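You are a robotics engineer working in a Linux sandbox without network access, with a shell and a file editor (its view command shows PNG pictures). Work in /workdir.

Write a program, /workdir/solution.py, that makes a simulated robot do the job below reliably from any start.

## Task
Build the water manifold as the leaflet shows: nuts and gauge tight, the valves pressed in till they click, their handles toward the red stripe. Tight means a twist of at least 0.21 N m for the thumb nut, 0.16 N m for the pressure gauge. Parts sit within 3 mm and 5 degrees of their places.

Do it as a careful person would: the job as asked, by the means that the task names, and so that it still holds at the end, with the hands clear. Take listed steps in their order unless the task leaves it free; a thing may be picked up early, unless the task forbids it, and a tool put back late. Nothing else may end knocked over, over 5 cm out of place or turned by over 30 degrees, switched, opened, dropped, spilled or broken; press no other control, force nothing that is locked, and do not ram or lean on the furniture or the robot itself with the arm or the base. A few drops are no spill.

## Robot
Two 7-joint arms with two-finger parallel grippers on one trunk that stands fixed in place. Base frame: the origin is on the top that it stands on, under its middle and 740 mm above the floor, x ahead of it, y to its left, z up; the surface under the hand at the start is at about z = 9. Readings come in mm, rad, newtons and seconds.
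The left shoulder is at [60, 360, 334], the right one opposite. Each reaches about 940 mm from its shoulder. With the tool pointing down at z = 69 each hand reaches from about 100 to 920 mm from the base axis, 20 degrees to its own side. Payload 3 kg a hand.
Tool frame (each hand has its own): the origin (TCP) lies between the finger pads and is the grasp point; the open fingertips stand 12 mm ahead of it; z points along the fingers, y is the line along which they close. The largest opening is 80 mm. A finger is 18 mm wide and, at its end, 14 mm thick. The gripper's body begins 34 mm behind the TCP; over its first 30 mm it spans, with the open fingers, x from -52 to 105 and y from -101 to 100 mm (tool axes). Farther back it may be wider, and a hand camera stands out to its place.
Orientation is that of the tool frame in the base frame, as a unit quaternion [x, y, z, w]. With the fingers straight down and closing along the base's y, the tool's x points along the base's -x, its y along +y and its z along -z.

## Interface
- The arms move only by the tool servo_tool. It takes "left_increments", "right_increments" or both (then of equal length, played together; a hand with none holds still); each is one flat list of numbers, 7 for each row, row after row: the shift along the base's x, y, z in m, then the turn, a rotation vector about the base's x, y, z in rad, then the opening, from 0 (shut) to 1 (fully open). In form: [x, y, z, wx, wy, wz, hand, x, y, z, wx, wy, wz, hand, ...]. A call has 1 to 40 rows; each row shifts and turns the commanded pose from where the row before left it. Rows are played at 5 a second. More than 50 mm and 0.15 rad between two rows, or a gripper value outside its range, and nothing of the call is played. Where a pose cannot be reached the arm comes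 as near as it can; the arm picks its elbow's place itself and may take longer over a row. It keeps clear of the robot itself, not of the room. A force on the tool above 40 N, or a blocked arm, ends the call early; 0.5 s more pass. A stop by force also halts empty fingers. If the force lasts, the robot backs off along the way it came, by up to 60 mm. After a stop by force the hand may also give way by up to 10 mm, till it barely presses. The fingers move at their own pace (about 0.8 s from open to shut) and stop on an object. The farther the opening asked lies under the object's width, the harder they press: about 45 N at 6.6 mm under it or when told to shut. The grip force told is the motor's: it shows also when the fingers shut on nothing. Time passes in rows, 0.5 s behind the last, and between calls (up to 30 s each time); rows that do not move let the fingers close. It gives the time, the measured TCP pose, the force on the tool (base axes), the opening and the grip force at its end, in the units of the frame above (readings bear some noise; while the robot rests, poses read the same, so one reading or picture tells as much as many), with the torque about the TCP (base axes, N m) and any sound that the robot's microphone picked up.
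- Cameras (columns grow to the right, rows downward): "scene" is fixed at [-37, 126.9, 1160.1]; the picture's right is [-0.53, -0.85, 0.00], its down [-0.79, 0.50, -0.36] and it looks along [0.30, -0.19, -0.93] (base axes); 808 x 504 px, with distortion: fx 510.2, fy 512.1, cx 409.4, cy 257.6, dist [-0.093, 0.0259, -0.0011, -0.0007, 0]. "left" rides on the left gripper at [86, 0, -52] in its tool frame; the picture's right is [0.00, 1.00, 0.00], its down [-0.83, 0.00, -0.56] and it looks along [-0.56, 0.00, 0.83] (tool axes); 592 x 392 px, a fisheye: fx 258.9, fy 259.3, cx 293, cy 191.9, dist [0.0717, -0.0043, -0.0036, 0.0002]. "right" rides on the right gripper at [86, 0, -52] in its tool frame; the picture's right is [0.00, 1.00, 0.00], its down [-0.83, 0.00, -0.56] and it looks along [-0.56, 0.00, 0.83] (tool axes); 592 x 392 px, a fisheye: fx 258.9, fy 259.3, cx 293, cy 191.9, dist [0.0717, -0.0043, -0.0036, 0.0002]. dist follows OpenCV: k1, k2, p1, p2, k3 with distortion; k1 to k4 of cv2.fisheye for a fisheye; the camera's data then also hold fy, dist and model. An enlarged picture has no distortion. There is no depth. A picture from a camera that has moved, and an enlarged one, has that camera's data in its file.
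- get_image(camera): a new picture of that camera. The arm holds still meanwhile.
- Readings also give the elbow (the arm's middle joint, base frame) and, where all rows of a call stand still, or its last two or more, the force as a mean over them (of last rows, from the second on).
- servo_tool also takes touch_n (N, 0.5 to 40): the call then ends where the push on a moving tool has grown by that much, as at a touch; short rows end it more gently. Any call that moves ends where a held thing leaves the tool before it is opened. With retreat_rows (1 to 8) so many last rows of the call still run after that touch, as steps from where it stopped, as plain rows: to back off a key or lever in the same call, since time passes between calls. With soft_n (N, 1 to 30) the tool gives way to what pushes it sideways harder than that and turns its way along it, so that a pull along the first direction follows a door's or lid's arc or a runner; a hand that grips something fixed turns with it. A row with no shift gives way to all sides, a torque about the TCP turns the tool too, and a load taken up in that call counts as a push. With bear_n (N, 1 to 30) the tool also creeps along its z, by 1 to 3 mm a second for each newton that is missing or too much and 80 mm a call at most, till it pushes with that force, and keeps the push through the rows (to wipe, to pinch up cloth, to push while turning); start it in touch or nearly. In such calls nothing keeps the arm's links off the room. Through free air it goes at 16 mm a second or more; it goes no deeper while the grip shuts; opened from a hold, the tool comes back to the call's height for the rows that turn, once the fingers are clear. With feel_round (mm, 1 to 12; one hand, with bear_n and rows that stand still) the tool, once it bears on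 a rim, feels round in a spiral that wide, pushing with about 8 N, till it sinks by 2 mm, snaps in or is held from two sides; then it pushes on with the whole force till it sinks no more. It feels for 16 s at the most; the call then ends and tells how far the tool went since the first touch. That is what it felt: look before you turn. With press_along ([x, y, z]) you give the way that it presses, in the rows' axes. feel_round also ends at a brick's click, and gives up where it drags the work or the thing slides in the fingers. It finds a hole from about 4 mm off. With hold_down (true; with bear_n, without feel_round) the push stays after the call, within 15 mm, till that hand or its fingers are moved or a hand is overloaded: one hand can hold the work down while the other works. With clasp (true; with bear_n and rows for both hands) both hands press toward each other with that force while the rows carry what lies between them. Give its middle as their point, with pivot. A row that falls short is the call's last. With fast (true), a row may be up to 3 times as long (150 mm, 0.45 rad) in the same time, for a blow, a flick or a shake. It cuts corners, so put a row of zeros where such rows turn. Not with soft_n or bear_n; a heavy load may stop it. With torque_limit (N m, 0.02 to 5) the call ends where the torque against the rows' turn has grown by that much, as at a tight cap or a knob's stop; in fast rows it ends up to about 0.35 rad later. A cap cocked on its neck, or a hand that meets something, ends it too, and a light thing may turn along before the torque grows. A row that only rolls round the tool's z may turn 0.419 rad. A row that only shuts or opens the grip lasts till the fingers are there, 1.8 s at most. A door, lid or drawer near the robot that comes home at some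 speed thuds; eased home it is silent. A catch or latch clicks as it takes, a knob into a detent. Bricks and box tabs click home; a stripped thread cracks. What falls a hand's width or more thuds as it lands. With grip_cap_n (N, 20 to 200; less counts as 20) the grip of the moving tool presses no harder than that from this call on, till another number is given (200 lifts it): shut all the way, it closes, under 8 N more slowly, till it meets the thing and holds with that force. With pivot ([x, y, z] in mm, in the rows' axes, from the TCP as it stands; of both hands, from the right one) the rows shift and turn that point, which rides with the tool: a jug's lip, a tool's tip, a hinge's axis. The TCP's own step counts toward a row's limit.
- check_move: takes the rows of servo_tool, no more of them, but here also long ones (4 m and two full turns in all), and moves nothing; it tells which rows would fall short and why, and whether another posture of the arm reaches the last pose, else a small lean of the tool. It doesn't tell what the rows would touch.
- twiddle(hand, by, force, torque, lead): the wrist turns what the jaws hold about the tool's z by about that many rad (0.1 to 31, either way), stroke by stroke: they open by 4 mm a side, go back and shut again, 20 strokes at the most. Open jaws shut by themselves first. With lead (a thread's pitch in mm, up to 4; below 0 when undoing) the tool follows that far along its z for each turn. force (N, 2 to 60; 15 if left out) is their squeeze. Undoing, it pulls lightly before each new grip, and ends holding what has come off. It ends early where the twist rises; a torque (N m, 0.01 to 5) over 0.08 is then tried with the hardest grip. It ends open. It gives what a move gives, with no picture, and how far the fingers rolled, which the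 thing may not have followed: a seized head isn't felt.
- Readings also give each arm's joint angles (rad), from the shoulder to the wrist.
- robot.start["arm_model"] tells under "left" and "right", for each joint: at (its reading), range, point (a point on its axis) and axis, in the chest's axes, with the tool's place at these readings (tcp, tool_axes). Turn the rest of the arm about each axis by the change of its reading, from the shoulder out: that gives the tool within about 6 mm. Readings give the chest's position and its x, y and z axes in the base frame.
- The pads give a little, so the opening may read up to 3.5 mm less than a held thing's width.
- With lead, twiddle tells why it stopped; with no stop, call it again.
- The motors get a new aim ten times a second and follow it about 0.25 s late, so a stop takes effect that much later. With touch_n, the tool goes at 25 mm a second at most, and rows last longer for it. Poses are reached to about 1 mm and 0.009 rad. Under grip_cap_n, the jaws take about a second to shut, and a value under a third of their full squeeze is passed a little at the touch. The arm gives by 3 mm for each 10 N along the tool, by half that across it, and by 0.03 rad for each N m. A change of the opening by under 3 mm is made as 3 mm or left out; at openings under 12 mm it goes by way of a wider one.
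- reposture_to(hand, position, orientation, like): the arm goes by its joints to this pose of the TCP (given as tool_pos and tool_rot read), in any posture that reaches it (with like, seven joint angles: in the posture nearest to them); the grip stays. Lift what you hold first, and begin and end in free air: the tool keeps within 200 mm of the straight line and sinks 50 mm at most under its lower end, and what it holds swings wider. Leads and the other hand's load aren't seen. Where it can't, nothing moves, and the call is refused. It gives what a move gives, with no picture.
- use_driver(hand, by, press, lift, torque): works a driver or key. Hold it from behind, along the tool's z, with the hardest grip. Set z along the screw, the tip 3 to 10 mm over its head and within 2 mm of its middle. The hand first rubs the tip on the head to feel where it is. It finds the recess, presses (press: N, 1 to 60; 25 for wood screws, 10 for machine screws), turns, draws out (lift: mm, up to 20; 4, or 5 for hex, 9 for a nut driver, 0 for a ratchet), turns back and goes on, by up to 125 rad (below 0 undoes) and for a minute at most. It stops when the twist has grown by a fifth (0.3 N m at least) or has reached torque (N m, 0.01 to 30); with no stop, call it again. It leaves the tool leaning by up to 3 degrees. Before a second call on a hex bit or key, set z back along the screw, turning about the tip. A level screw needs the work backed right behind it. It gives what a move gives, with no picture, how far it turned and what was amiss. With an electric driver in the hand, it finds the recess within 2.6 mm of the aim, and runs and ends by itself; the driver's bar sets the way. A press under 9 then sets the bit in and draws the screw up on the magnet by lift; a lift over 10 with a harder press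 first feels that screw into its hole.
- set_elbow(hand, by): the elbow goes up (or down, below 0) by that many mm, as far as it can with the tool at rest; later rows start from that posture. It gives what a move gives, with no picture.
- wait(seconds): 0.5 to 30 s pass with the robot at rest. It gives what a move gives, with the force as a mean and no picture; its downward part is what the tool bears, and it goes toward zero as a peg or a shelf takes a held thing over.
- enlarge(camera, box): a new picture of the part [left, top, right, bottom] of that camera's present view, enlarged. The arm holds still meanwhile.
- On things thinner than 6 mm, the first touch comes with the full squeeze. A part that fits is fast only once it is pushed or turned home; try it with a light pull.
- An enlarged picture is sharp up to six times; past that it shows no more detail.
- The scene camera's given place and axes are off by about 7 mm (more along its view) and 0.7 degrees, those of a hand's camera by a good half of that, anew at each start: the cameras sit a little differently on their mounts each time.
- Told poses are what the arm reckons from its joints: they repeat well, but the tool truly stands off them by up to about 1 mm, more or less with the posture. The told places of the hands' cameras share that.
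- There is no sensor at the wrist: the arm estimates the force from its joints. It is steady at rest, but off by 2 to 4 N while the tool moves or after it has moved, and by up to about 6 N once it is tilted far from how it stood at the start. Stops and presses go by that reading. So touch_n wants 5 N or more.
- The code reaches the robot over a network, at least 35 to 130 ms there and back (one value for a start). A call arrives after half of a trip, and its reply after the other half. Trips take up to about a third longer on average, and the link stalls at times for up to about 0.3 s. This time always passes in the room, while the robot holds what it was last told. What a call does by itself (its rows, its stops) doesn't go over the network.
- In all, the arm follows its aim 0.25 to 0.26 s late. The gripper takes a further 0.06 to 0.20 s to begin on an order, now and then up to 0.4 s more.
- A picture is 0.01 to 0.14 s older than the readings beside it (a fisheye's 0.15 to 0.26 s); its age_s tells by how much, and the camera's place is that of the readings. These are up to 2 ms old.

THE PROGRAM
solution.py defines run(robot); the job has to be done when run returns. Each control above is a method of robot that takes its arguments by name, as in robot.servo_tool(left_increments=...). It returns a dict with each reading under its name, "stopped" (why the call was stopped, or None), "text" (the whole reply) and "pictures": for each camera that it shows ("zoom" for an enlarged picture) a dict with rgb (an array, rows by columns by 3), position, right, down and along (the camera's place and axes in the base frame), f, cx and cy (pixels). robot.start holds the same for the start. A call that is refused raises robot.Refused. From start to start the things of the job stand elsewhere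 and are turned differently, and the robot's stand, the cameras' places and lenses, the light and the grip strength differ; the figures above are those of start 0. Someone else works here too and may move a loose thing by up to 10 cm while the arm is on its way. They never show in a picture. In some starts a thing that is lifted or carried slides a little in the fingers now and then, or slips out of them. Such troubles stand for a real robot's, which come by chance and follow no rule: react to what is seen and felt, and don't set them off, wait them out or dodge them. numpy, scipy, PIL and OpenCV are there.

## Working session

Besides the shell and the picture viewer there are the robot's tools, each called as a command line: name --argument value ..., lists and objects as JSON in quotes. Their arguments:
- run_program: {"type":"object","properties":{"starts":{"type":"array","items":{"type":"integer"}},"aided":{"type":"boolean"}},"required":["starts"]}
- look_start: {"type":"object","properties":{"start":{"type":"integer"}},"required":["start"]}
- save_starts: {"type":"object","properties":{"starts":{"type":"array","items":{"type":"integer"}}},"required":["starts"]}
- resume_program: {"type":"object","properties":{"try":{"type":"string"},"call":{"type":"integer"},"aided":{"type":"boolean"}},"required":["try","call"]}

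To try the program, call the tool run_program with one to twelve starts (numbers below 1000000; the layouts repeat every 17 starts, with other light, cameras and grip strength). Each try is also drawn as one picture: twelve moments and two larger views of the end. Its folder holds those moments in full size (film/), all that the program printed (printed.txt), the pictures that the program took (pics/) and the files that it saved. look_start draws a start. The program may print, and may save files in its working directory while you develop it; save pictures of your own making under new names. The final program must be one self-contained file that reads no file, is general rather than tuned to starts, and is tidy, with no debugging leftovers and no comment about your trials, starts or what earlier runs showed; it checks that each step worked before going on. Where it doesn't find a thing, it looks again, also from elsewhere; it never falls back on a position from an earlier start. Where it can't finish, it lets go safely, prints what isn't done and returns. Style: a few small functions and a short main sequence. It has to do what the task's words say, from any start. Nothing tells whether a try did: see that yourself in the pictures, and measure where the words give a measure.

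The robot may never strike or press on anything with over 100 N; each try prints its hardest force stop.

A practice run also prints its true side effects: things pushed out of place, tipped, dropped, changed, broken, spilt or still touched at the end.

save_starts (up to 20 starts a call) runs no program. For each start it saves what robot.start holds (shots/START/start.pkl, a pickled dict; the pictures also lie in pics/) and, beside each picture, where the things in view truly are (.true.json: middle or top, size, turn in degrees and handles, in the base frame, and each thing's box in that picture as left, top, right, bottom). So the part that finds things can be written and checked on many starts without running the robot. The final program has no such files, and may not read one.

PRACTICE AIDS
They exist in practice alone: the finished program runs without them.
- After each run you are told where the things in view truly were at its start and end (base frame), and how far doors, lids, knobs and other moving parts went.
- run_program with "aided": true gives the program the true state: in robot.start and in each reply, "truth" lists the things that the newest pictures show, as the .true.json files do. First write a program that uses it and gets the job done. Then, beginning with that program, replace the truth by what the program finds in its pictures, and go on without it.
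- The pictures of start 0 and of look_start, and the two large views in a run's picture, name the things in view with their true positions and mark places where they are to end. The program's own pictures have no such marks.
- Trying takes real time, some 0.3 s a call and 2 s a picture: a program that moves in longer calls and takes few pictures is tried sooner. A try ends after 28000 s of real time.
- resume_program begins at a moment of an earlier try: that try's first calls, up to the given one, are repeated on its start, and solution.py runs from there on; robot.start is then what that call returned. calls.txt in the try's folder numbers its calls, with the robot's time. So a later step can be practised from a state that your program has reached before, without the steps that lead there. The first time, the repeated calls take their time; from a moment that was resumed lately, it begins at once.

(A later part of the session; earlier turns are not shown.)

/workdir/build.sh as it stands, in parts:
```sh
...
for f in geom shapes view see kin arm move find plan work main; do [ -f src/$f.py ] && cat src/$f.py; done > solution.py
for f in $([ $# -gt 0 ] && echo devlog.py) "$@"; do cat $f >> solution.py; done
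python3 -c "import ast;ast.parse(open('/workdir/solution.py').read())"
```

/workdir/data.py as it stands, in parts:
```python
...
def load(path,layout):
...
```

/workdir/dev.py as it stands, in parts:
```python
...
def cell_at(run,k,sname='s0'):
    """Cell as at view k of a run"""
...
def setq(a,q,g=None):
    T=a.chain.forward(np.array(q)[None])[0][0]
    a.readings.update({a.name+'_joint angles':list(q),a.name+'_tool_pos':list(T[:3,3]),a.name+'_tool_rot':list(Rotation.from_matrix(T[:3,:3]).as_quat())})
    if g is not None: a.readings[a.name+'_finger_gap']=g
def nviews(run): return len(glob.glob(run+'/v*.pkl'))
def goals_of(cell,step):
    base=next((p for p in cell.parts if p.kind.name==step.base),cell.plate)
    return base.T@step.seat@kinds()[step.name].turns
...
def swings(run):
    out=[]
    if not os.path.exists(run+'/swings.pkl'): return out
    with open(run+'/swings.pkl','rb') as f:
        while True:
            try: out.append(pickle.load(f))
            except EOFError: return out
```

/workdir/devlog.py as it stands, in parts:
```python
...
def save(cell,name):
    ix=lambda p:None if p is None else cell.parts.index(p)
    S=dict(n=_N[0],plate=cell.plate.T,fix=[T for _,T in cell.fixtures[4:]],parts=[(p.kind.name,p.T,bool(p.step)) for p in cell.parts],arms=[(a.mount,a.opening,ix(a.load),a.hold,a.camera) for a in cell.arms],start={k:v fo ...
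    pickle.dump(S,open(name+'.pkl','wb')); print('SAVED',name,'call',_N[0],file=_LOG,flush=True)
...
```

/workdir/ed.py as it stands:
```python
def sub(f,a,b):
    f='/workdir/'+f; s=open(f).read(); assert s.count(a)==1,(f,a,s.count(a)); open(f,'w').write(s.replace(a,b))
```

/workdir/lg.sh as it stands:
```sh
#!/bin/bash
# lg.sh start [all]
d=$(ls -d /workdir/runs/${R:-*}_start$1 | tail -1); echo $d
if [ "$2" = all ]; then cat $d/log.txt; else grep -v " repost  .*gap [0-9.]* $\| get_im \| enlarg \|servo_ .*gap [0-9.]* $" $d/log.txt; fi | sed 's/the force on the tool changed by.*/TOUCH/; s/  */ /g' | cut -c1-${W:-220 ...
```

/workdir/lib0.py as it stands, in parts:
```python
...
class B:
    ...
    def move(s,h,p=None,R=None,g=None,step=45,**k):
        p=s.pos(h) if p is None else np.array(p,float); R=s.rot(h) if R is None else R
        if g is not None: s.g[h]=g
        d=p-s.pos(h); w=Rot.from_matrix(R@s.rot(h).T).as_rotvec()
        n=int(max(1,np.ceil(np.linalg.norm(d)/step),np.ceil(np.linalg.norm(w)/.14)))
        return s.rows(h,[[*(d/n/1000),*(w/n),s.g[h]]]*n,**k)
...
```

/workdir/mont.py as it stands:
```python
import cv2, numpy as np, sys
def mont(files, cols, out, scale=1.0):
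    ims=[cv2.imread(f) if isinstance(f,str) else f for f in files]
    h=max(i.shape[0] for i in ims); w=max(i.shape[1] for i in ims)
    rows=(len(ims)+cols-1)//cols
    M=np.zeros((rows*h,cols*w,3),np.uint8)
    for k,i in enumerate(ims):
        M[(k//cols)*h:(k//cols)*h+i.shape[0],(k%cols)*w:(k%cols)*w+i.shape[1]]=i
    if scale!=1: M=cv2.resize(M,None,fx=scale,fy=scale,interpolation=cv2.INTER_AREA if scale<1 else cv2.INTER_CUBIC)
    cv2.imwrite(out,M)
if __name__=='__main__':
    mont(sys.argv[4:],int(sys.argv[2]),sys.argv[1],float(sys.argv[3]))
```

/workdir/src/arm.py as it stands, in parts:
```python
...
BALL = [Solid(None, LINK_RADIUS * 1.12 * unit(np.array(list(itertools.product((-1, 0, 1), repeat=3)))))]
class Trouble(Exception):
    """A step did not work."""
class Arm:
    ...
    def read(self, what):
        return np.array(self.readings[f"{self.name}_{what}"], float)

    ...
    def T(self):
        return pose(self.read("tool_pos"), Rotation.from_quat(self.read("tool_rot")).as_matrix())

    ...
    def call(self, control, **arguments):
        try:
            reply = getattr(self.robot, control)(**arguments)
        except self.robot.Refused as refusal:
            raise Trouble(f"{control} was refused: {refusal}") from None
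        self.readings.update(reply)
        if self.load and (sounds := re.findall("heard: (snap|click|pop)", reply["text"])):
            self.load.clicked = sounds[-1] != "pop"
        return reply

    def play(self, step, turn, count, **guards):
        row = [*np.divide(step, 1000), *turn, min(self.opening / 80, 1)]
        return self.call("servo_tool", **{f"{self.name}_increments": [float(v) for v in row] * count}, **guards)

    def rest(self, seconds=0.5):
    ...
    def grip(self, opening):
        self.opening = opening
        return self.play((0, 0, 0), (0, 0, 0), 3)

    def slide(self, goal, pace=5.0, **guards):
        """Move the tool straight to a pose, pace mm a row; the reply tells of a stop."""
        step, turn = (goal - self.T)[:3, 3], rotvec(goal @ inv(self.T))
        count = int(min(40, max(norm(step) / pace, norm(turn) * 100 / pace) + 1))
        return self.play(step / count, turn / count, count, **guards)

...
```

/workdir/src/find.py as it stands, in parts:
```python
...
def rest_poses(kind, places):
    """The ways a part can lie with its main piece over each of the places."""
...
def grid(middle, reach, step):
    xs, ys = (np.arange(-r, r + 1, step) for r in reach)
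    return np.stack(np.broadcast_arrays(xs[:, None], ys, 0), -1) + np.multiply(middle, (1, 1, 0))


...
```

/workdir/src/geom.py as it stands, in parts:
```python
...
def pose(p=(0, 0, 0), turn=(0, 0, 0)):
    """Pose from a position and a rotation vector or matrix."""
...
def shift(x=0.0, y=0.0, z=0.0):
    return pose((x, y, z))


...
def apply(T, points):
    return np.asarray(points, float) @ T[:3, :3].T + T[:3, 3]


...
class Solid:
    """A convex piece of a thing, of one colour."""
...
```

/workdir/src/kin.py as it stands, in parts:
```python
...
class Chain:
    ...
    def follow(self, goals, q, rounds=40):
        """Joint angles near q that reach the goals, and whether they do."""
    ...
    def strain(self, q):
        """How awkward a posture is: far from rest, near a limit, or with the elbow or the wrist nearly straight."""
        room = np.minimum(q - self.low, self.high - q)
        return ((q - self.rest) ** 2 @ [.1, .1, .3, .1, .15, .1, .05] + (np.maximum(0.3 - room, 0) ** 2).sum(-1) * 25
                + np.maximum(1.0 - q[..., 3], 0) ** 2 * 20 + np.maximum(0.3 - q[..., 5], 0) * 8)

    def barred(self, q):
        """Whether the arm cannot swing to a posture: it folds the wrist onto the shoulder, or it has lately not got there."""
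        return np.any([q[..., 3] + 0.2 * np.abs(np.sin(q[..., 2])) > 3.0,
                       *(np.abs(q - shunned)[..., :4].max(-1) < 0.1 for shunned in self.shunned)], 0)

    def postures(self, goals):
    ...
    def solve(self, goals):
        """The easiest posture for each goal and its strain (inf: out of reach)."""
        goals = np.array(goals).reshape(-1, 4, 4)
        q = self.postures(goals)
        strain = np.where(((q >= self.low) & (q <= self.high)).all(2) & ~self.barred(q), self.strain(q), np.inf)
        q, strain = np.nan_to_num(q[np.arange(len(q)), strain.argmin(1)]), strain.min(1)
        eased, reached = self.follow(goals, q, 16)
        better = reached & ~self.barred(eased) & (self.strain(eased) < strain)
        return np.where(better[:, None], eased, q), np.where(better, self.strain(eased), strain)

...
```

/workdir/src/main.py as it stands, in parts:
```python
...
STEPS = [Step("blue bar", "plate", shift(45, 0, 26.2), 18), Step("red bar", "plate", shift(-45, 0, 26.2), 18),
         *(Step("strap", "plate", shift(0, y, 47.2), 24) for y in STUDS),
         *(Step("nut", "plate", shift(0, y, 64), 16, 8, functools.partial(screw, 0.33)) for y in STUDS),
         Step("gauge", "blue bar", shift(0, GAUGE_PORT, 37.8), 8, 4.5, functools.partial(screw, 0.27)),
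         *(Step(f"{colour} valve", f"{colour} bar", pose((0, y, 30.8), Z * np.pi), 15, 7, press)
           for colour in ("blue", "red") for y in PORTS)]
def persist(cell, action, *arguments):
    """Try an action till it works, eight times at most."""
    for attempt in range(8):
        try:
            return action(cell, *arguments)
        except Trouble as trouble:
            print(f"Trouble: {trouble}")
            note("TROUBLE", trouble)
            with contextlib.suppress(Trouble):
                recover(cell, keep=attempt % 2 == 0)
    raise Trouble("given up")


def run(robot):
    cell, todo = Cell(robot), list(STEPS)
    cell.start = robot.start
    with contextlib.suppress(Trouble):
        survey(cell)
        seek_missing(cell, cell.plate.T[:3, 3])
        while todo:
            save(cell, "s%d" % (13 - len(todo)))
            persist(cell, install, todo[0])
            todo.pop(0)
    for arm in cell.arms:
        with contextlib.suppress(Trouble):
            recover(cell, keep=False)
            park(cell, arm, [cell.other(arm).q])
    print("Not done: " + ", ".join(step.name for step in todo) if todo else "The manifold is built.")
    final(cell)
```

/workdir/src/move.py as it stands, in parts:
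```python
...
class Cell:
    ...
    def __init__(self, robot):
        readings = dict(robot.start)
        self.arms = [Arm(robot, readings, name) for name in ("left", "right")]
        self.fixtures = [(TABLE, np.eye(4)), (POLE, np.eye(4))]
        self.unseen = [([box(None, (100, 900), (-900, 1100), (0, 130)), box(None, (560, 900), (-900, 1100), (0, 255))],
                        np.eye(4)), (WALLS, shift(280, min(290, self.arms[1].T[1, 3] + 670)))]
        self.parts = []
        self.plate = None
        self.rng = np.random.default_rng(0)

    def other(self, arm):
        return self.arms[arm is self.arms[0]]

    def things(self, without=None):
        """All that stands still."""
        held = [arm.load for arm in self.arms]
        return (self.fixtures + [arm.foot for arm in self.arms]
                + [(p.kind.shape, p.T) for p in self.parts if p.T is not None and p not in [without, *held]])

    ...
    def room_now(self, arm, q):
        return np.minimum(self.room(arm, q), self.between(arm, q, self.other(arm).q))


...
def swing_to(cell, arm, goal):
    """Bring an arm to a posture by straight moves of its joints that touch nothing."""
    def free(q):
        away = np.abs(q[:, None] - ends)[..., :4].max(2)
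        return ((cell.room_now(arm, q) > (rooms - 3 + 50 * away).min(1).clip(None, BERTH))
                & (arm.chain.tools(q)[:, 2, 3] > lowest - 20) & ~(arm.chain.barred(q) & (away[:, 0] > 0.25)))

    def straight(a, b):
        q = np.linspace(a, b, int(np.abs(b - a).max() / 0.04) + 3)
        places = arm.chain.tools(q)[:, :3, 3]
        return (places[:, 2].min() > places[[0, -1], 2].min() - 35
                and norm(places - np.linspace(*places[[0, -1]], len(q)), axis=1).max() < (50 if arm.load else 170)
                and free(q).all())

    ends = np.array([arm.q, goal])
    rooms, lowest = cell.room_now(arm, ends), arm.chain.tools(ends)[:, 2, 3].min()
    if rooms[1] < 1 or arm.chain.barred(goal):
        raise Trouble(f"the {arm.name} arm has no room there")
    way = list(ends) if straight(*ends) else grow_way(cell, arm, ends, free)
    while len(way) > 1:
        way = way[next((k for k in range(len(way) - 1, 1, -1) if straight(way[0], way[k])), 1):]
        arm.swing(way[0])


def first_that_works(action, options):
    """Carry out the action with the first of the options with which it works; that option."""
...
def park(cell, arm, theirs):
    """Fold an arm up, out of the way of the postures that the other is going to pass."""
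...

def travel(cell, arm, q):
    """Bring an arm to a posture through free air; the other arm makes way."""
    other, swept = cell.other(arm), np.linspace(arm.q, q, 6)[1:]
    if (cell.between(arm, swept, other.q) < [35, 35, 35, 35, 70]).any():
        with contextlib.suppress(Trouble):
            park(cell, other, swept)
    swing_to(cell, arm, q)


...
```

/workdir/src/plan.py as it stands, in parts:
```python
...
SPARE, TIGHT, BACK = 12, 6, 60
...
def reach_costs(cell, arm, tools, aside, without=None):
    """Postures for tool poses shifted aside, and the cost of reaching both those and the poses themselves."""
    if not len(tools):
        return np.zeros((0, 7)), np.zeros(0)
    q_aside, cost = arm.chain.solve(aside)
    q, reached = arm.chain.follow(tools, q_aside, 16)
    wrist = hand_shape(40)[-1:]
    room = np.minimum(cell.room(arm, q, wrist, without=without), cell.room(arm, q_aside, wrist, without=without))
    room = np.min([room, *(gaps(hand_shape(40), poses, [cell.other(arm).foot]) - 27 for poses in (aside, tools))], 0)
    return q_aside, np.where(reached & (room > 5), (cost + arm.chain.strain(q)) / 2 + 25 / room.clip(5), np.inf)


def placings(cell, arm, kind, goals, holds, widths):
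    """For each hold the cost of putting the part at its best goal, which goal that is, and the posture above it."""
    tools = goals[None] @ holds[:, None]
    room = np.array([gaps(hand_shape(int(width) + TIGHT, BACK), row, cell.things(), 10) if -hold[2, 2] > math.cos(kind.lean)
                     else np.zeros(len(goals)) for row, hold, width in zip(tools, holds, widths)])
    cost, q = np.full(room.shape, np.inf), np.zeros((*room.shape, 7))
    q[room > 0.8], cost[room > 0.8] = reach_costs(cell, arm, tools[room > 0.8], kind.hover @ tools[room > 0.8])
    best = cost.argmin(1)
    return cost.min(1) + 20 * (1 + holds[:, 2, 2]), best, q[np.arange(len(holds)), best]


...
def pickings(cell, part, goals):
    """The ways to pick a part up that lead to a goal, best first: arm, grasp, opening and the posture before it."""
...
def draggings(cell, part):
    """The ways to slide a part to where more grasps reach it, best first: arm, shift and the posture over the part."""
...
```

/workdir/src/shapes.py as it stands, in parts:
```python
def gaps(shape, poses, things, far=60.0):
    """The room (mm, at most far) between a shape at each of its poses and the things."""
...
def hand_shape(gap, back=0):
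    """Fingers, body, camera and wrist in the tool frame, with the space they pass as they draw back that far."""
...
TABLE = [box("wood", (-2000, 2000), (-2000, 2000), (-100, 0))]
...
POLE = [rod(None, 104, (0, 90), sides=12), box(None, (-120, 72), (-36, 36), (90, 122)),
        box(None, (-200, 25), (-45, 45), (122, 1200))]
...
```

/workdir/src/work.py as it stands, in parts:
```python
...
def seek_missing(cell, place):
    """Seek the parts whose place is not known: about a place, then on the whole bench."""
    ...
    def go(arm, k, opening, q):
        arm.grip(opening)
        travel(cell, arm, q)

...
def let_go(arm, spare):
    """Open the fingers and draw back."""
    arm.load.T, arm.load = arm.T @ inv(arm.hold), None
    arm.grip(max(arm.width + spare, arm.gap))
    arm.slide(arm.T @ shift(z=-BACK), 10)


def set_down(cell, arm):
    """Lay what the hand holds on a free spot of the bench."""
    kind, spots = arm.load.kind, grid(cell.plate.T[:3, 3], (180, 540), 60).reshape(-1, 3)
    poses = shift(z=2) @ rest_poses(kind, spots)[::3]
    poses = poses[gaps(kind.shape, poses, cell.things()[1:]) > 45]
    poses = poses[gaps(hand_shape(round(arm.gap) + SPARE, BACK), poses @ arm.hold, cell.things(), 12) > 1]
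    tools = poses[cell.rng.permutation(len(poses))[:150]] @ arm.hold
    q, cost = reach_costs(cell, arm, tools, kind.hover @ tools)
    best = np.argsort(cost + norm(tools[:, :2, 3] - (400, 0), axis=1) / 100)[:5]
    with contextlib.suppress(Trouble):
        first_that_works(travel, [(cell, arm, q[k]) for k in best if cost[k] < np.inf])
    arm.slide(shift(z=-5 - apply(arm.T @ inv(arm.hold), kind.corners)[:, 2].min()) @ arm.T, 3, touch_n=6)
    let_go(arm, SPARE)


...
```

```bash
cd /workdir && export OMP_NUM_THREADS=1 OPENBLAS_NUM_THREADS=1; R=027 W=170 ./lg.sh 63 all | sed -n '/^70[0-9] /,/^74[6] /p' | grep -v "get_im\|enlarg\|# search" | head -60; cat > a_.py <<'E'
from dev import *
for d in swings('runs/027_start63'):
    if 700<=d['n']<=743: print(d['n'],d['arm'][0],d['load'],d['q0'],d['q1'])
E
python3 a_.py
```

```text
702 1667s/2052 L servo_ d=[0. 0. 0.] [551. 26.3 158.6] F [-1.7 -1.4 -0.5] gap 26.6 
703 1670s/2054 L repost [592.2 8.5 76.3] F [-0.9 -0.9 0.8] gap 26.6 
 # pick red valve left 27 [0. 4. 4.5] [ 0. -1. -0.] [-0. -0. -1.]
 # last look [-0.07 0.83 0.36] [ 0. -0. 0.69] q 0.75 ERR [-0.8 -0.6 0.6] tilt 90/91
706 1674s/2057 L servo_ {'touch_n': 8} d=[ 0.22 0.43 -39.89] [592.7 8.7 36.3] F [-2.4 -1.5 1.4] gap 26.6 
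707 1675s/2058 L servo_ {'touch_n': 8} d=[ -0.33 0.41 -19.79] [592.1 9.9 16.1] F [-1.8 -0.9 0.5] gap 26.6 
708 1676s/2060 L servo_ d=[0. 0. 0.] [592. 9.6 17.2] F [-2.1 -1. 0.3] gap 14.4 
709 1678s/2061 L servo_ {'touch_n': 15} d=[ 0. 0. 15.] [591.9 9.6 31.6] F [-1.8 -1.1 -0.3] gap 14.4 
710 1681s/2064 L servo_ {'touch_n': 20} d=[ 0.08 0.03 60.41] [591.4 9.7 92.5] F [-2.9 -1.4 -2.6] gap 14.4 
 # hold red valve [ 0.51 -0.42 -0.18] [ 0. -0.31 -0.12] q 0.74 ERR [-0.7 -0.8 0.7] tilt 90/91
 # meet 35 [ 6. 0. 44.] [ 0. 0.26 -0.97] [[ 0.32 -0.59 -0.74]
 [449.08 169.98 185.05]]
713 1685s/2070 R servo_ d=[0. 0. 0.] [ 452.6 -290.4 397.5] F [ 1.6 0.9 -0.3] gap 47.4 
714 1688s/2073 L repost [449. 169.8 184.9] F [-2.4 -0.8 0.4] gap 14.4 
715 1691s/2076 R repost [482.7 90.5 235.6] F [2.2 1.9 1.4] gap 47.4 
 # hold red valve [ 0.1 0.04 -0.21] [ 0.02 -0.19 -0.09] q 0.69 ERR [-0.3 0. 0.7] tilt 49/49
 # taker sees [ 0.04 -0.05 0.05] [-0.03 0.2 0.03] q 0.73 ERR [-0.1 0. 0.7] tilt 49/49
720 1696s/2082 R servo_ {'touch_n': 8} d=[-11.33 33.32 -17.95] [472. 123.9 217.9] F [ 3.1 1.3 -0.1] gap 47.4 
721 1697s/2084 R servo_ {'touch_n': 8} d=[-6.57 16.72 -9.25] [464.7 140.9 208.5] F [3.7 0.9 0.5] gap 47.4 
722 1699s/2085 R servo_ d=[0. 0. 0.] [465.3 140.5 208.7] F [4.4 1.3 1.3] gap 35.5 
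723 1700s/2087 L servo_ d=[0. 0. 0.] [449. 169.7 185.1] F [-3.3 -1.3 0.8] gap 26.6 
724 1702s/2089 L servo_ d=[-18.64 35.68 44.49] [430.4 205.8 229.1] F [-2.4 -1.2 -0.8] gap 26.6 
 # hold red valve [ 0.14 -0.05 0.28] [ 0.03 -0.01 -0.05] q 0.58 ERR [0.4 0.2 0.3] tilt 49/50
 # slid? [-0.31 -0.06 1.21] [ 0.09 0.94 -0.17] q 0.60 score 0.44 ERR [-0.2 1.4 0.7] tilt 48/50
727 1708s/2099 L repost [567. 518.2 344.7] F [-2.8 -0.4 -0.8] gap 26.6 
728 1710s/2100 L repost [350.9 841.7 435.9] F [-1.2 -0.8 -0.8] gap 26.6 
729 1713s/2106 R repost [335.8 284.4 185.2] F [0.9 0.9 1.5] gap 35.5 
730 1716s/2108 R repost [288.5 346.5 159.1] F [-0.7 -0.7 -0.4] gap 35.5 
 # hold red valve [ 0.3 -0.25 0.21] [ 0.03 0.08 -0.02] q 0.57 ERR [-0.6 -0.2 -0.1] tilt 0/1
 # slid? [ 1.32 -0.27 -0.15] [ 0.11 1.97 -0.06] q 0.66 score 0.50 ERR [-0.5 -0.3 0. ] tilt 2/1
 # aim [-0.25 0.22 -0.02] q 0.64
733 1722s/2118 R servo_ {'touch_n': 8} d=[ 0.04 -0.53 -32.25] [288.6 345.2 126.7] F [-0.2 -0.1 1.2] gap 35.5 
 # hold red valve [-0.14 -0.02 -0.29] [ 0.02 0.04 -0.02] q 0.60 ERR [-0.5 -0.6 0.1] tilt 0/1
 # aim [-0.3 -0.37 0.01] q 0.81
736 1724s/2121 R servo_ {'touch_n': 8} d=[-0.1 0.28 -7.34] [288.5 345.1 119.5] F [0. 0.2 0.1] gap 35.5 
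737 1726s/2126 R servo_ {'touch_n': 6} d=[ -0. 0.38 -13.94] [289.2 345.9 109.5] F [1.5 1.1 0.4] gap 35.5 stopped in row 7 (right hand): TOUCH
 # left [0.7 0.42 7.94]
738 1731s/2137 R servo_ {'touch_n': 30} d=[ -0.7 -0.42 -22.94] [289. 346.2 101.7] F [ -2.4 -13. 24.6] gap 35.5 heard: snap
 # left [0.5 0.72 0.14]
739 1733s/2139 R servo_ d=[0. 0. 0.] [288.9 346.1 101.7] F [-0.2 0.1 0.6] gap 42.5 
740 1735s/2140 R servo_ d=[-0.41 15.81 57.88] [287.2 356.7 129.7] F [-0.5 0.1 -0.2] gap 42.5 
743 1738s/2145 R repost [322.3 324.8 138.8] F [ 16.8 -14.4 0. ] gap 45.9 stopped (right hand): the force on the tool passed its limit at 59 N (the readings are from after
744 1741s/2148 R servo_ {'touch_n': 12} d=[ 0. 0. 50.] [312.1 329. 187.1] F [ 0.2 -0.7 0.3] gap 42.2 
745 1744s/2151 R repost [515. 162.2 391.8] F [ 0.2 1.1 -0.9] gap 42.2 
746 1747s/2153 R repost [366. 26. 176.9] F [-0.2 -0.8 -0.8] gap 42.2 
702 l None [ 0.53  0.33  0.07  2.17  0.12  0.5  -0.59] [ 0.6   0.63 -0.02  1.86  0.02  0.65  1.18]
713 l red valve [ 0.61  0.6  -0.03  1.87  0.03  0.67  1.19] [ 0.72 -0.14 -0.27  2.71  1.73  0.38  0.73]
714 r None [ 0.19 -0.5  -0.02  2.4  -0.01  1.24 -1.5 ] [ 0.6   0.32 -0.01  2.08  1.42  1.07 -2.41]
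726 l None [ 0.64 -0.39 -0.28  2.85  1.36  0.37  1.03] [ 0.38 -0.17 -0.8   2.25  0.59  0.92  0.44]
727 l None [ 0.33 -0.15 -0.76  2.25  0.6   0.93  0.43] [ 0.17  0.   -1.2   1.8   0.    1.34  0.  ]
728 r red valve [ 0.62  0.42  0.08  2.01  1.48  0.98 -2.42] [ 0.91  0.75  0.13  1.39  0.62  1.26 -2.9 ]
729 r red valve [ 0.87  0.76  0.19  1.4   0.58  1.25 -2.88] [ 1.2   1.08  0.17  0.79 -0.22  1.54 -3.37]
742 r None [ 1.24  1.3   0.18  0.46 -0.24  1.65 -3.39] [ 1.05  0.54 -0.62  1.71 -0.05  1.58 -1.98]
```

```bash
cd /workdir && grep -h "# TROUBLE" runs/02[67]_start*/log.txt | sed 's/red \|blue //' | sort | uniq -c | sort -rn; grep -c "# pull" runs/02[67]_start*/log.txt | awk -F: '{s+=$2} END {print s}'; R=027 W=200 ./lg.sh 63 all | grep -B12 -A1 "TROUBLE the gauge has not" | grep -v "get_im\|enlarg\|# search" | head -40
```

```text
     15   # TROUBLE no way was found
     14   # TROUBLE the valve was not where the fingers went
     10   # TROUBLE the valve did not sit in its place
      6   # TROUBLE the strap has slid in the fingers
      5   # TROUBLE the valve does not sit in its place
      5   # TROUBLE the gauge has not caught its thread
      5   # TROUBLE reposture_to was refused: it found no way there; nothing moved
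      4   # TROUBLE the bar has slid in the fingers
      4   # TROUBLE the bar has been moved
      3   # TROUBLE the valve lay in a tight spot
      3   # TROUBLE the right arm has no room there
      2   # TROUBLE the valve has slid in the fingers
      2   # TROUBLE the strap was not where the fingers went
      2   # TROUBLE the gauge has slipped out
      1   # TROUBLE the valve has slipped out
      1   # TROUBLE the valve has been moved
      1   # TROUBLE the strap has been moved
      1   # TROUBLE the right arm has no free way
      1   # TROUBLE the nut has slid in the fingers
      1   # TROUBLE the nut has been moved
      1   # TROUBLE the nut does not sit in its place
      1   # TROUBLE the left arm stopped on its way: stopped (left hand): the force on the tool passed its limit at 46 N (the readings are from after the stop); the commanded pose is now the measuone
      1   # TROUBLE the gauge did not sit in its place
      1   # TROUBLE the bar does not go in
76
 # aim [1.11 0.1 0.03] q 0.46
364 979s/1221 R servo_ {'touch_n': 8} d=[ 0.84 0.62 -37.09] [386. 227.8 112.9] F [ 1.2 0.4 -0.8] gap 50.0 
 # hold gauge [ 0.05 -0.14 -0.08] [ 0.02 -0.1 -0. ] q 0.80 ERR [-0. 0.5 0.4] tilt 1/1
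 # aim [ 1.34 0.17 -0.06] q 0.59
367 982s/1225 R servo_ {'touch_n': 8} d=[-0.1 -0.28 -7.35] [385.8 227.7 105.8] F [ 0.8 0.3 -1.5] gap 50.0 
368 983s/1228 R servo_ {'touch_n': 6} d=[ 0.1 -0.18 -9.45] [386. 228.2 100.7] F [ 0. -0.1 -0.1] gap 50.0 stopped in row 5 (right hand): TOUCH
 # left [0.1 0.68 5.85]
369 989s/1238 R servo_ {'pivot': [-0.4085779738020392, -0.3358507821020851, -0.0], 'bear_n': 6, 'torque_limit': 0.2} d=[0. 0. 0.] [384.9 226.4 100.7] F [-0.3 -1.1 -1.4] gap 50.0 stopped in row 22 (rig
370 991s/1242 R servo_ {'touch_n': 9} d=[0. 0. 6.] [385. 226.3 105.9] F [ 0.1 -0.7 -2.2] gap 50.0 
 # pull None [ 0.1 -0.1 5.2]
371 994s/1244 R servo_ {'touch_n': 15} d=[ 0. 0. 54.51] [385.1 226.9 160.9] F [ 0.2 1.7 -2. ] gap 50.0 
 # TROUBLE the gauge has not caught its thread
372 995s/1245 R servo_ d=[0. 0. 0.] [385.1 226.9 160.9] F [ 0.2 1.6 -2.1] gap 50.0 
--
 # aim [1.31 0.04 0.01] q 0.50
376 1003s/1255 R servo_ {'touch_n': 8} d=[ 1.09 0.69 -36.29] [386.2 227.3 114.1] F [ 0.4 -0.1 -1. ] gap 50.0 
 # hold gauge [-0.3 0.07 -0.14] [-0.01 0.03 0. ] q 0.79 ERR [0. 0. 0.7] tilt 1/3
 # aim [ 1.04 0.35 -0.02] q 0.60
379 1006s/1259 R servo_ {'touch_n': 8} d=[-0.47 0.34 -7.58] [385.5 228.5 106. ] F [ 0.6 -0.1 -1.3] gap 50.0 
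380 1007s/1261 R servo_ {'touch_n': 6} d=[ 0.23 -0.96 -9.38] [386.1 227.2 100.7] F [0.8 0.6 1.1] gap 50.0 stopped in row 5 (right hand): TOUCH
 # left [ 0.37 -0.34 5.58]
381 1009s/1265 R servo_ {'pivot': [-0.5587831832923484, -0.17262112734903212, -0.0], 'bear_n': 6, 'torque_limit': 0.2} d=[0. 0. 0.] [386.1 227. 100.6] F [ 0.6 -0.5 1. ] gap 50.0 stopped in row 6 (righ
382 1012s/1268 R servo_ {'touch_n': 9} d=[0. 0. 6.] [386.1 226.8 105.8] F [ 0.2 -0.8 -1.5] gap 50.0 
 # pull None [ 0. -0.2 5.2]
383 1015s/1271 R servo_ {'touch_n': 15} d=[ 0. 0. 54.51] [386.6 227.7 161. ] F [ 0.2 1.4 -3.7] gap 50.0 
 # TROUBLE the gauge has not caught its thread
384 1016s/1272 R servo_ d=[0. 0. 0.] [386.6 227.6 160.7] F [ 0.2 1.2 -3.6] gap 50.0 
```

```bash
cd /workdir && export OMP_NUM_THREADS=1 OPENBLAS_NUM_THREADS=1; cat > a_.py <<'E'
from dev import *
run='runs/027_start52'
cell=cell_at(run,34); L,arm=cell.arms
d=[d for d in swings(run) if d['n']==151][0]
setq(arm,d['q0'],30); setq(L,d['oq'],41)
print(arm.hold, arm.load.kind.name)
kind, spots = arm.load.kind, grid(cell.plate.T[:3, 3], (180, 540), 60).reshape(-1, 3)
poses = shift(z=2) @ rest_poses(kind, spots)[::3]; print(len(poses))
poses = poses[gaps(kind.shape, poses, cell.things()[1:]) > 45]; print(len(poses))
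poses = poses[gaps(hand_shape(round(arm.gap) + SPARE, BACK), poses @ arm.hold, cell.things(), 12) > 1]; print(len(poses))
tools = poses[cell.rng.permutation(len(poses))[:150]] @ arm.hold
q, cost = reach_costs(cell, arm, tools, kind.hover @ tools); print(np.sort(cost)[:8])
best = np.argsort(cost + norm(tools[:, :2, 3] - (400, 0), axis=1) / 100)[:5]
print(tools[best][:,:3,3], cell.room_now(arm,q[best]), cell.room_now(arm,arm.q[None]))
E
python3 a_.py
```

```text
[[ 0.    1.    0.    0.  ]
 [ 1.    0.    0.   65.72]
 [ 0.    0.   -1.   20.38]
 [ 0.    0.    0.    1.  ]] red bar
3192
135
49
[inf inf inf inf inf inf inf inf]
[[213.9  850.2   22.18]
 [285.85 610.2   22.18]
 [339.88 916.17  22.18]
 [225.85 850.2   22.18]
 [225.85 610.2   22.18]] [-90.07 -90.07 -90.07 -90.07 -90.07] [30.75]
```

```bash
cd /workdir && export OMP_NUM_THREADS=1 OPENBLAS_NUM_THREADS=1; cat > e_.py <<'E'
from ed import sub
sub('src/kin.py','''                + np.maximum(1.0 - q[..., 3], 0) ** 2 * 20 + np.maximum(0.3 - q[..., 5], 0) * 8)

    def barred(self, q):
        """Whether the arm cannot swing to a posture: it folds the wrist onto the shoulder, or it has lately not got there."""
        return np.any([q[..., 3] + 0.2 * np.abs(np.sin(q[..., 2])) > 3.0,
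                       *(np.abs(q - shunned)[..., :4].max(-1) < 0.1 for shunned in self.shunned)], 0)
''','''                + np.maximum(1.1 - q[..., 3], 0) ** 2 * 50 + np.maximum(0.3 - q[..., 5], 0) * 8)

    def doubtful(self, q):
        """The added cost of swinging to a posture: it may fold the wrist onto the shoulder, or have failed lately."""
        return (25 * (q[..., 3] + 0.2 * np.abs(np.sin(q[..., 2])) > 3.0)
                + sum(np.where(np.abs(q - shunned)[..., :4].max(-1) < 0.1, np.inf, 0) for shunned in self.shunned))
''')
sub('src/kin.py','''((q >= self.low) & (q <= self.high)).all(2) & ~self.barred(q), self.strain(q), np.inf)''','''((q >= self.low) & (q <= self.high)).all(2), self.strain(q) + self.doubtful(q), np.inf)''')
sub('src/kin.py','''        better = reached & ~self.barred(eased) & (self.strain(eased) < strain)
        return np.where(better[:, None], eased, q), np.where(better, self.strain(eased), strain)''','''        less = np.where(reached, self.strain(eased) + self.doubtful(eased), np.inf)
        return np.where((less < strain)[:, None], eased, q), np.minimum(less, strain)''')
sub('src/move.py','''~(arm.chain.barred(q) & (away[:, 0] > 0.25)))''','''((arm.chain.doubtful(q) == 0) | (away.min(1) < 0.25)))''')
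sub('src/move.py','''if rooms[1] < 1 or arm.chain.barred(goal):''','''if rooms[1] < 1 or arm.chain.doubtful(goal) == np.inf:''')
sub('src/move.py','''        self.fixtures = [(TABLE, np.eye(4)), (POLE, np.eye(4))]
''','''        self.fixtures = [(TABLE, np.eye(4)), (POLE + [Solid(None, BALL[0].points + readings["pictures"]["scene"]["position"])], np.eye(4))]
''') if 0 else None
sub('src/arm.py','''    def play(self, step, turn, count, **guards):
        row = [*np.divide(step, 1000), *turn, min(self.opening / 80, 1)]
        return self.call("servo_tool", **{f"{self.name}_increments": [float(v) for v in row] * count}, **guards)
''','''    def play(self, step, turn, count, control="servo_tool", **guards):
        row = [*np.divide(step, 1000), *turn, min(self.opening / 80, 1)]
        return self.call(control, **{f"{self.name}_increments": [float(v) for v in row] * count}, **guards)

    def check_reach(self, step):
        """See that the tool can be shifted by so much."""
        text = self.play(step, (0, 0, 0), 1, "check_move")["text"]
        if any(float(short) > 3 for short in re.findall(r"short by ([\\d.]+) mm", text)):
            raise Trouble(f"the {self.name} arm does not reach so far")
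''')
sub('src/arm.py','''            self.load.clicked = sounds[-1] != "pop"
''','''            self.load.clicked = sounds[-1] != "pop"
        if self.load and "left the tool" in (reply["stopped"] or ""):
            raise Trouble(f"the {self.load.kind.name} has slipped out")
''')
sub('src/work.py','''        travel(cell, arm, q)

    return first_that_works(go, options[:10])[:2]''','''        travel(cell, arm, q)
        arm.check_reach(BACK * arm.T[:3, 2])

    return first_that_works(go, options[:12])[:2]''')
sub('src/work.py','''        travel(cell, arm, q)
        arm.slide(shift(z=-BACK - 20) @ arm.T, 3, touch_n=6)''','''        travel(cell, arm, q)
        arm.check_reach(-BACK * Z)
        arm.slide(shift(z=-BACK - 20) @ arm.T, 3, touch_n=6)''')
sub('src/plan.py','''    best = cost.argmin(1)
''','''    cost[cost < np.inf] += arm.chain.solve(tools[cost < np.inf] @ shift(z=-BACK - 5))[1].clip(0, 1e3) / 10
    best = cost.argmin(1)
''')
s=open('src/work.py').read()
i=s.index('def set_down(cell, arm):')
s=s[:i]+'''def over_free_spot(cell, arm):
    """Bring what the hand holds over a free spot of the bench."""
    kind, spots = arm.load.kind, grid(cell.plate.T[:3, 3], (180, 540), 60).reshape(-1, 3)
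    poses = shift(z=2) @ rest_poses(kind, spots)[::3]
    room = gaps(kind.shape, poses, cell.things()[1:])
    poses, room = poses[room > 10], room[room > 10]
    fits = gaps(hand_shape(round(arm.gap) + SPARE, BACK), poses @ arm.hold, cell.things(), 12) > 1
    some = cell.rng.permutation(np.flatnonzero(fits))[:250]
    tools = poses[some] @ arm.hold
    q, cost = reach_costs(cell, arm, tools, kind.hover @ tools)
    best = np.argsort(cost + norm(tools[:, :2, 3] - (400, 0), axis=1) / 100 - room[some] / 5)[:5]
    first_that_works(travel, [(cell, arm, q[k]) for k in best if cost[k] < np.inf])


def set_down(arm):
    """Lower what the hand holds till it rests, and let go."""
    arm.slide(shift(z=-5 - apply(arm.T @ inv(arm.hold), arm.load.kind.corners)[:, 2].min()) @ arm.T, 3, touch_n=6)
    let_go(arm, SPARE)


def recover(cell, keep):
    """After trouble: seek a part that has left the fingers, and keep or lay down one that has not."""
    for arm in cell.arms:
        if arm.load:
            arm.grip(0)
            if arm.gap < 3:
                arm.load.T, arm.load = None, None
                arm.slide(shift(z=BACK) @ arm.T, 8, touch_n=15)
                arm.grip(80)
                seek_missing(cell, arm.T[:3, 3])
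            elif arm.gap < arm.width - 4 or not keep:
                over_free_spot(cell, arm)
                set_down(arm)
'''
open('src/work.py','w').write(s)
sub('src/main.py','''    """Try an action till it works, eight times at most."""
    for attempt in range(8):''','''    """Try an action till it works, ten times at most."""
    for attempt in range(10):''')
sub('src/main.py','keep=attempt % 2 == 0','keep=attempt % 3 < 2')
sub('src/main.py','''            recover(cell, keep=False)
            park(cell, arm, [cell.other(arm).q])''','''            recover(cell, keep=False)
        with contextlib.suppress(Trouble):
            if arm.load:
                set_down(arm)
            park(cell, arm, [cell.other(arm).q])''')
E
python3 e_.py; grep -n "barred" *.py src/*.py | grep -v "solution\|t9\|a_\|e_" | head; cat ksim.py
```

```text
t8.py:28:        P=arm.chain.tools(q)[:,:3,3]; ok=(P[:,2]>150)&(P[:,2]<420)&(P[:,0]>250)&(np.abs(q-arm.q).max(1)<2.4)&~arm.chain.barred(q)
"""offline kinematic run of the planner with perfect perception"""
from pdata import *
import dev,time,collections
RES={r:p for r,H,p in pickle.load(open('/workdir/p1.pkl','rb'))}
LOG=[]
dev.note=lambda *a:LOG.append(' '.join(str(x) for x in a))
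def fake_call(self,control,**k):
    cell=self.cell; cell.n[control]+=1
    if control=='reposture_to':
        q=np.array(k['like']); o=cell.other(self)
        d=np.linalg.norm(self.chain.links(np.linspace(self.q,q,15))[1:,8,None]-o.chain.links(o.q[None])[0,:9],axis=2).min()
        if d<196: cell.n['refused']+=1; raise Trouble('refused')
        setq(self,q)
    if control=='servo_tool':
        rows=np.reshape(k[self.name+'_increments'],(-1,7)); T=self.T; q=self.q[None]
        for r in rows:
            T=T.copy(); T[:3,3]+=r[:3]*1000; T[:3,:3]=cv2.Rodrigues(r[3:6])[0]@T[:3,:3]
        lo,hi=self.chain.low,self.chain.high; self.chain.low,self.chain.high=lo-.02,hi+.02
        q,ok=self.chain.follow(T[None],q,8); self.chain.low,self.chain.high=lo,hi
        if not ok[0]: cell.n['short']+=1; LOG.append('SHORT')
        g=rows[-1,6]*80
        if g==0: g=self.width if self.load else getattr(self,'expect',0)
        setq(self,q[0],g)
    return dict(stopped='twist' if control=='twiddle' else None,text='snap')
Arm.call=fake_call
class V:
    def __init__(s,arm): s.T=arm.T@arm.camera
Cell.look=lambda self,arm,points=None:V(arm)
Looks.fit=lambda self,views,T,*a,**k:(T,1.0)
Looks.match=lambda self,views,T:(np.ones(1),np.ones(1))
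dev.mask_known=lambda *a:None
dev.find_parts=lambda *a:None
dev.search=lambda kind,views,others,places,*known:known[0]
_grasp=dev.grasp
def g2(arm,part,k): arm.expect=part.kind.widths[k]; _grasp(arm,part,k)
dev.grasp=g2
def fast(arm,seated): arm.slide(seated); return True
for st in STEPS:
    if st.fasten: st.fasten=fast
def sits2(cell,part,goals):
    arm=min(cell.arms,key=lambda a:norm(a.T[:3,3]-part.middle))
    part.T=square_up(part,goals)[0]; look_about(cell,part.middle,180+part.kind.radius/2,cell.look(arm))
    if 'valve' in part.kind.name and arm.width==22: LOG.append('ROUND'); return 0,.1
    return 0,0
dev.deviation=sits2
def blame(cell,arm,q):
    other=cell.other(arm); q=q[None]; tool=arm.chain.forward(q)[0]; links=arm.chain.links(q); theirs=other.chain.links(other.q[None])[0]; sh=arm.shape(SWAY)
    out=why(cell,sh,tool,cell.things()+[(BALL,pose(p)) for p in [arm.chain.point[1],*links[0,2:6]]],6)+' |o '+why(cell,arm.shape(),tool,other.body(other.q)[:1],6)+' |f '+why(cell,sh,tool,[other.foot]+[(BALL,pose(p)) for p in theirs],18)
    D=np.linalg.norm(links[0,:9,None]-theirs[:9],axis=2)
    if D.min()<206: out+=' links%s %.0f'%(np.array(np.unravel_index(D.argmin(),D.shape)),D.min())
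    for solids,T in cell.things()+other.body(other.q)[:1]:
        for j,solid in enumerate(solids):
            g=solid.height(apply(inv(T),links[0,2:])).max(1)-LINK_RADIUS
            if T is not arm.foot[1] and g.min()<6: out+=' L%d-%s%d:%.0f'%(g.argmin()+2,tname(cell,solids),j,g.min())
    return out
_fw=dev.swing_to
def fw(cell,arm,goal):
    try: _fw(cell,arm,goal)
    except Trouble as e:
        r=cell.room_now(arm,np.array([arm.q,goal])); cell.n['noway']+=1
        LOG.append(f'NOWAY {e} {sys._getframe(1).f_code.co_name} rooms {r} from {arm.T[:3,3]} to {arm.chain.forward(goal[None])[0][0][:3,3]} q {goal} other {cell.other(arm).q} A: {blame(cell,arm,arm.q)} B: {blame(cell,arm,goal)}')
        raise
dev.swing_to=fw
_ftw=dev.first_that_works
def ftw(action,options):
    try: return _ftw(action,options)
    except Trouble: LOG.append(f'EXHAUSTED {sys._getframe(1).f_code.co_name} {len(options)}'); raise
dev.first_that_works=ftw
def setup(run,seed):
    cell,_=empty_cell(run); cell.n=collections.Counter(); rng=np.random.default_rng(seed); cell.rng=np.random.default_rng(seed)
    for a in cell.arms: a.cell=cell
    for p,(n,T) in zip(cell.parts,RES[run]): p.T=T
    for p in cell.parts if seed else []:
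        for _ in range(20):
            if p.kind.name=='nut' or abs(p.T[2,2])<.98 and abs(p.T[2,2])>.1: break
            c=p.middle*[1,1,0]; T=pose(c+[*rng.uniform(-70,70,2),0])@spin(Z,rng.uniform(-.5,.5))@pose(-c)@p.T
            if gaps(p.kind.shape,T,cell.things(p)[1:])[0]>12 and apply(T,p.kind.centre)[0]>100 and abs(apply(T,p.kind.centre)[1]-cell.plate.T[1,3])<720: p.T=T; break
    return cell
def one(job):
    run,seed=job; t0=time.time(); LOG.clear(); cell=setup(run,seed); out=[]
    for i,st in enumerate(STEPS):
        n=len(LOG); errs=[]
        for attempt in range(4):
            try: install(cell,st); break
            except Trouble as e:
                errs.append(str(e)[-11:]); LOG.append(f'TROUBLE {i} '+str(e))
                if attempt==0: pickle.dump(dict(run=run,parts=[(p.kind.name,p.T,bool(p.step)) for p in cell.parts],q=[a.q for a in cell.arms],step=i),open(f'/tmp/fail_{run.split("start")[1]}_{seed}_{i}.pkl','wb'))
                with contextlib.suppress(Trouble): recover(cell,keep=attempt%2==0)
        else:
            out.append(f'FAIL {i} {st.name} {errs}')
            pickle.dump(dict(run=run,parts=[(p.kind.name,p.T,bool(p.step)) for p in cell.parts],q=[a.q for a in cell.arms],step=i),open(f'/tmp/fail_{run.split("start")[1]}_{seed}_{i}.pkl','wb'))
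            for a in cell.arms: a.load=None
            p=[p for p in cell.parts if p.kind.name==st.name and not p.step][0]; p.T=goals_of(cell,st)[0]; p.step=True
            continue
        h=sum(l.startswith('taker') for l in LOG[n:])
        if errs or h>('valve' in st.name): out.append(f'{i}:{st.name} h{h} {errs or ""}')
    print(run[14:],seed,'%.0fs'%(time.time()-t0),'swings',cell.n['reposture_to'],'noway',cell.n['noway'],'ref',cell.n['refused'],'short',cell.n['short'],out,flush=True)
    open(f'/tmp/ksim_{run.split("start")[1]}_{seed}.txt','w').write('\n'.join(LOG))
if __name__=='__main__':
    import multiprocessing as mp
    seed=int(sys.argv[1]); runs=[r for r in RUNS[:17] if len(sys.argv)<3 or r.split('start')[1] in sys.argv[2:]]
    with mp.Pool(2) as P: P.map(one,[(r,seed) for r in runs],1)
```

```bash
cd /workdir && export OMP_NUM_THREADS=1 OPENBLAS_NUM_THREADS=1; cat > e_.py <<'E'
from ed import sub
sub('src/plan.py','''    cost[cost < np.inf] += arm.chain.solve(tools[cost < np.inf] @ shift(z=-BACK - 5))[1].clip(0, 1e3) / 10
''','')
sub('src/plan.py','''    """Postures for tool poses shifted aside, and the cost of reaching both those and the poses themselves."""''','''    """Postures for tool poses shifted aside, and the cost of reaching those, the poses themselves, and drawing back."""''')
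sub('src/plan.py','''    q, reached = arm.chain.follow(tools, q_aside, 16)
''','''    q, reached = arm.chain.follow(tools, q_aside, 16)
    reached &= arm.chain.follow(tools @ shift(z=-BACK), q_aside, 8)[1]
''')
sub('src/move.py','''self.fixtures = [(TABLE, np.eye(4)), (POLE, np.eye(4))]''','''self.fixtures = [(TABLE, np.eye(4)), (POLE, np.eye(4)), (BALL, pose(readings["pictures"]["scene"]["position"]))]''')
sub('devlog.py','cell.fixtures[4:]','cell.fixtures[-2:]')
sub('ksim.py',"for attempt in range(4):","for attempt in range(5):")
sub('ksim.py',"keep=attempt%2==0","keep=attempt%3<2")
sub('ksim.py',"""    if control=='servo_tool':
""","""    if control=='check_move':
        T=pose(np.array(k[self.name+'_increments'][:3])*1000)@self.T; o=cell.other(self)
        f=gaps(hand_shape(round(self.gap))[:2],T,[self.foot,o.foot])[0]
        return dict(stopped=None,text='short by 5.0 mm' if f<30 else '')
    if control=='servo_tool':
""")
E
python3 e_.py; cat > a_.py <<'E'
from dev import *
import time
run='runs/027_start59'
cell=cell_at(run,nviews(run)-1)
part=min((p for p in cell.parts if p.kind.name=='red valve'),key=lambda p:norm(p.middle-(162,-431,12)))
t=time.time()
for a,k,o,q in pickings(cell,part,goals_of(cell,STEPS[-1])): print(a.name,part.kind.widths[k],(part.T@part.kind.grasps[k])[:3,2],q)
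print(time.time()-t); t=time.time()
for a,w,q in draggings(cell,part)[:10]: print(a.name,w,q,a.chain.tools(q[None])[0][:3,2])
print(time.time()-t)
E
python3 a_.py
```

```text
right 67 [-0.7   0.07 -0.71] [-0.47  0.1   0.12  2.92 -0.23  0.91 -0.02]
right 67 [-0.7   0.07 -0.71] [-0.45  0.11  0.11  2.9  -0.23  0.91 -0.02]
right 67 [-0.7   0.07 -0.71] [-0.48  0.09  0.13  2.94 -0.24  0.9  -0.02]
right 67 [-0.26  0.02 -0.97] [-0.9   0.24  0.66  2.87  2.63 -0.39  0.36]
right 67 [-0.26  0.02 -0.97] [-0.81  0.22  0.54  2.86  2.72 -0.39  0.24]
right 67 [-0.26  0.02 -0.97] [-0.9   0.25  0.65  2.85  2.63 -0.4   0.36]
right 67 [-0.26  0.02 -0.97] [-0.78  0.22  0.5   2.88  2.71 -0.36  0.25]
right 67 [-0.26  0.02 -0.97] [-0.96  0.24  0.72  2.85  2.63 -0.41  0.36]
right 67 [-0.26  0.02 -0.97] [-0.82  0.21  0.54  2.88  2.72 -0.38  0.24]
right 35 [ 0.07  0.7  -0.71] [ 0.45  0.89 -1.31  2.87  1.14  1.52 -0.48]
right 35 [ 0.07  0.7  -0.71] [ 0.62  1.31 -1.3   2.88  1.34  1.92 -0.58]
4.81960654258728
right [ 68.94 -57.85   0.  ] [-0.12  0.09  0.09  2.96  2.7  -0.39  1.45] [-0.26 -0.15 -0.96]
right [-15.63 -88.63   0.  ] [-0.12  0.09  0.09  2.96  2.7  -0.39  1.45] [-0.26 -0.15 -0.96]
right [ 15.63 -88.63   0.  ] [-0.12  0.09  0.09  2.96  2.7  -0.39  1.45] [-0.26 -0.15 -0.96]
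right [  6.95 -39.39   0.  ] [-0.9   0.11 -0.24  2.92 -2.76 -0.42 -1.5 ] [ 0.    0.3  -0.96]
right [ -31.26 -177.27    0.  ] [-0.12  0.09  0.09  2.96  2.7  -0.39  1.45] [-0.26 -0.15 -0.96]
right [ 20.   -34.64   0.  ] [-0.9   0.11 -0.24  2.92 -2.76 -0.42 -1.5 ] [ 0.    0.3  -0.96]
right [ 45.   -77.94   0.  ] [-0.12  0.09  0.09  2.96  2.7  -0.39  1.45] [-0.26 -0.15 -0.96]
right [ 30.64 -25.71   0.  ] [-0.12  0.09  0.09  2.96  2.7  -0.39  1.45] [-0.26 -0.15 -0.96]
right [ -6.95 -39.39   0.  ] [-0.12  0.09  0.09  2.96  2.7  -0.39  1.45] [-0.26 -0.15 -0.96]
right [ 37.59 -13.68   0.  ] [-0.9   0.11 -0.24  2.92 -2.76 -0.42 -1.5 ] [ 0.    0.3  -0.96]
12.642801761627197
```

```bash
cd /workdir && export OMP_NUM_THREADS=1 OPENBLAS_NUM_THREADS=1; cat > a_.py <<'E'
from dev import *
R=[]
for run in sorted(glob.glob('runs/02[3-8]_start*')):
    for d in swings(run):
        if 'q1' in d and d['q1'][5]<0.05 and not d['load']: R.append((*d['q1'],d['ok']))
R=np.array(R); print(len(R))
e4=[2.3,2.6,2.7,2.75,2.8,2.85,2.9,3.1]; e6=[-.6,-.4,-.3,-.2,-.1,.05]
for a,b in zip(e4,e4[1:]):
    print(a,[ '%d/%d'%((m&(R[:,7]==0)).sum(),m.sum()) for c,d in zip(e6,e6[1:]) for m in [(R[:,3]>=a)&(R[:,3]<b)&(R[:,5]>=c)&(R[:,5]<d)]])
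E
python3 a_.py
```

```text
620
2.3 ['0/20', '0/23', '0/15', '0/17', '0/24']
2.6 ['0/28', '0/24', '0/10', '0/10', '0/17']
2.7 ['0/12', '0/12', '0/7', '0/6', '0/5']
2.75 ['1/9', '0/12', '0/13', '0/7', '0/11']
2.8 ['0/9', '4/12', '0/10', '0/8', '0/13']
2.85 ['9/16', '11/15', '11/22', '7/16', '6/14']
2.9 ['13/22', '5/12', '15/25', '16/31', '27/44']
```

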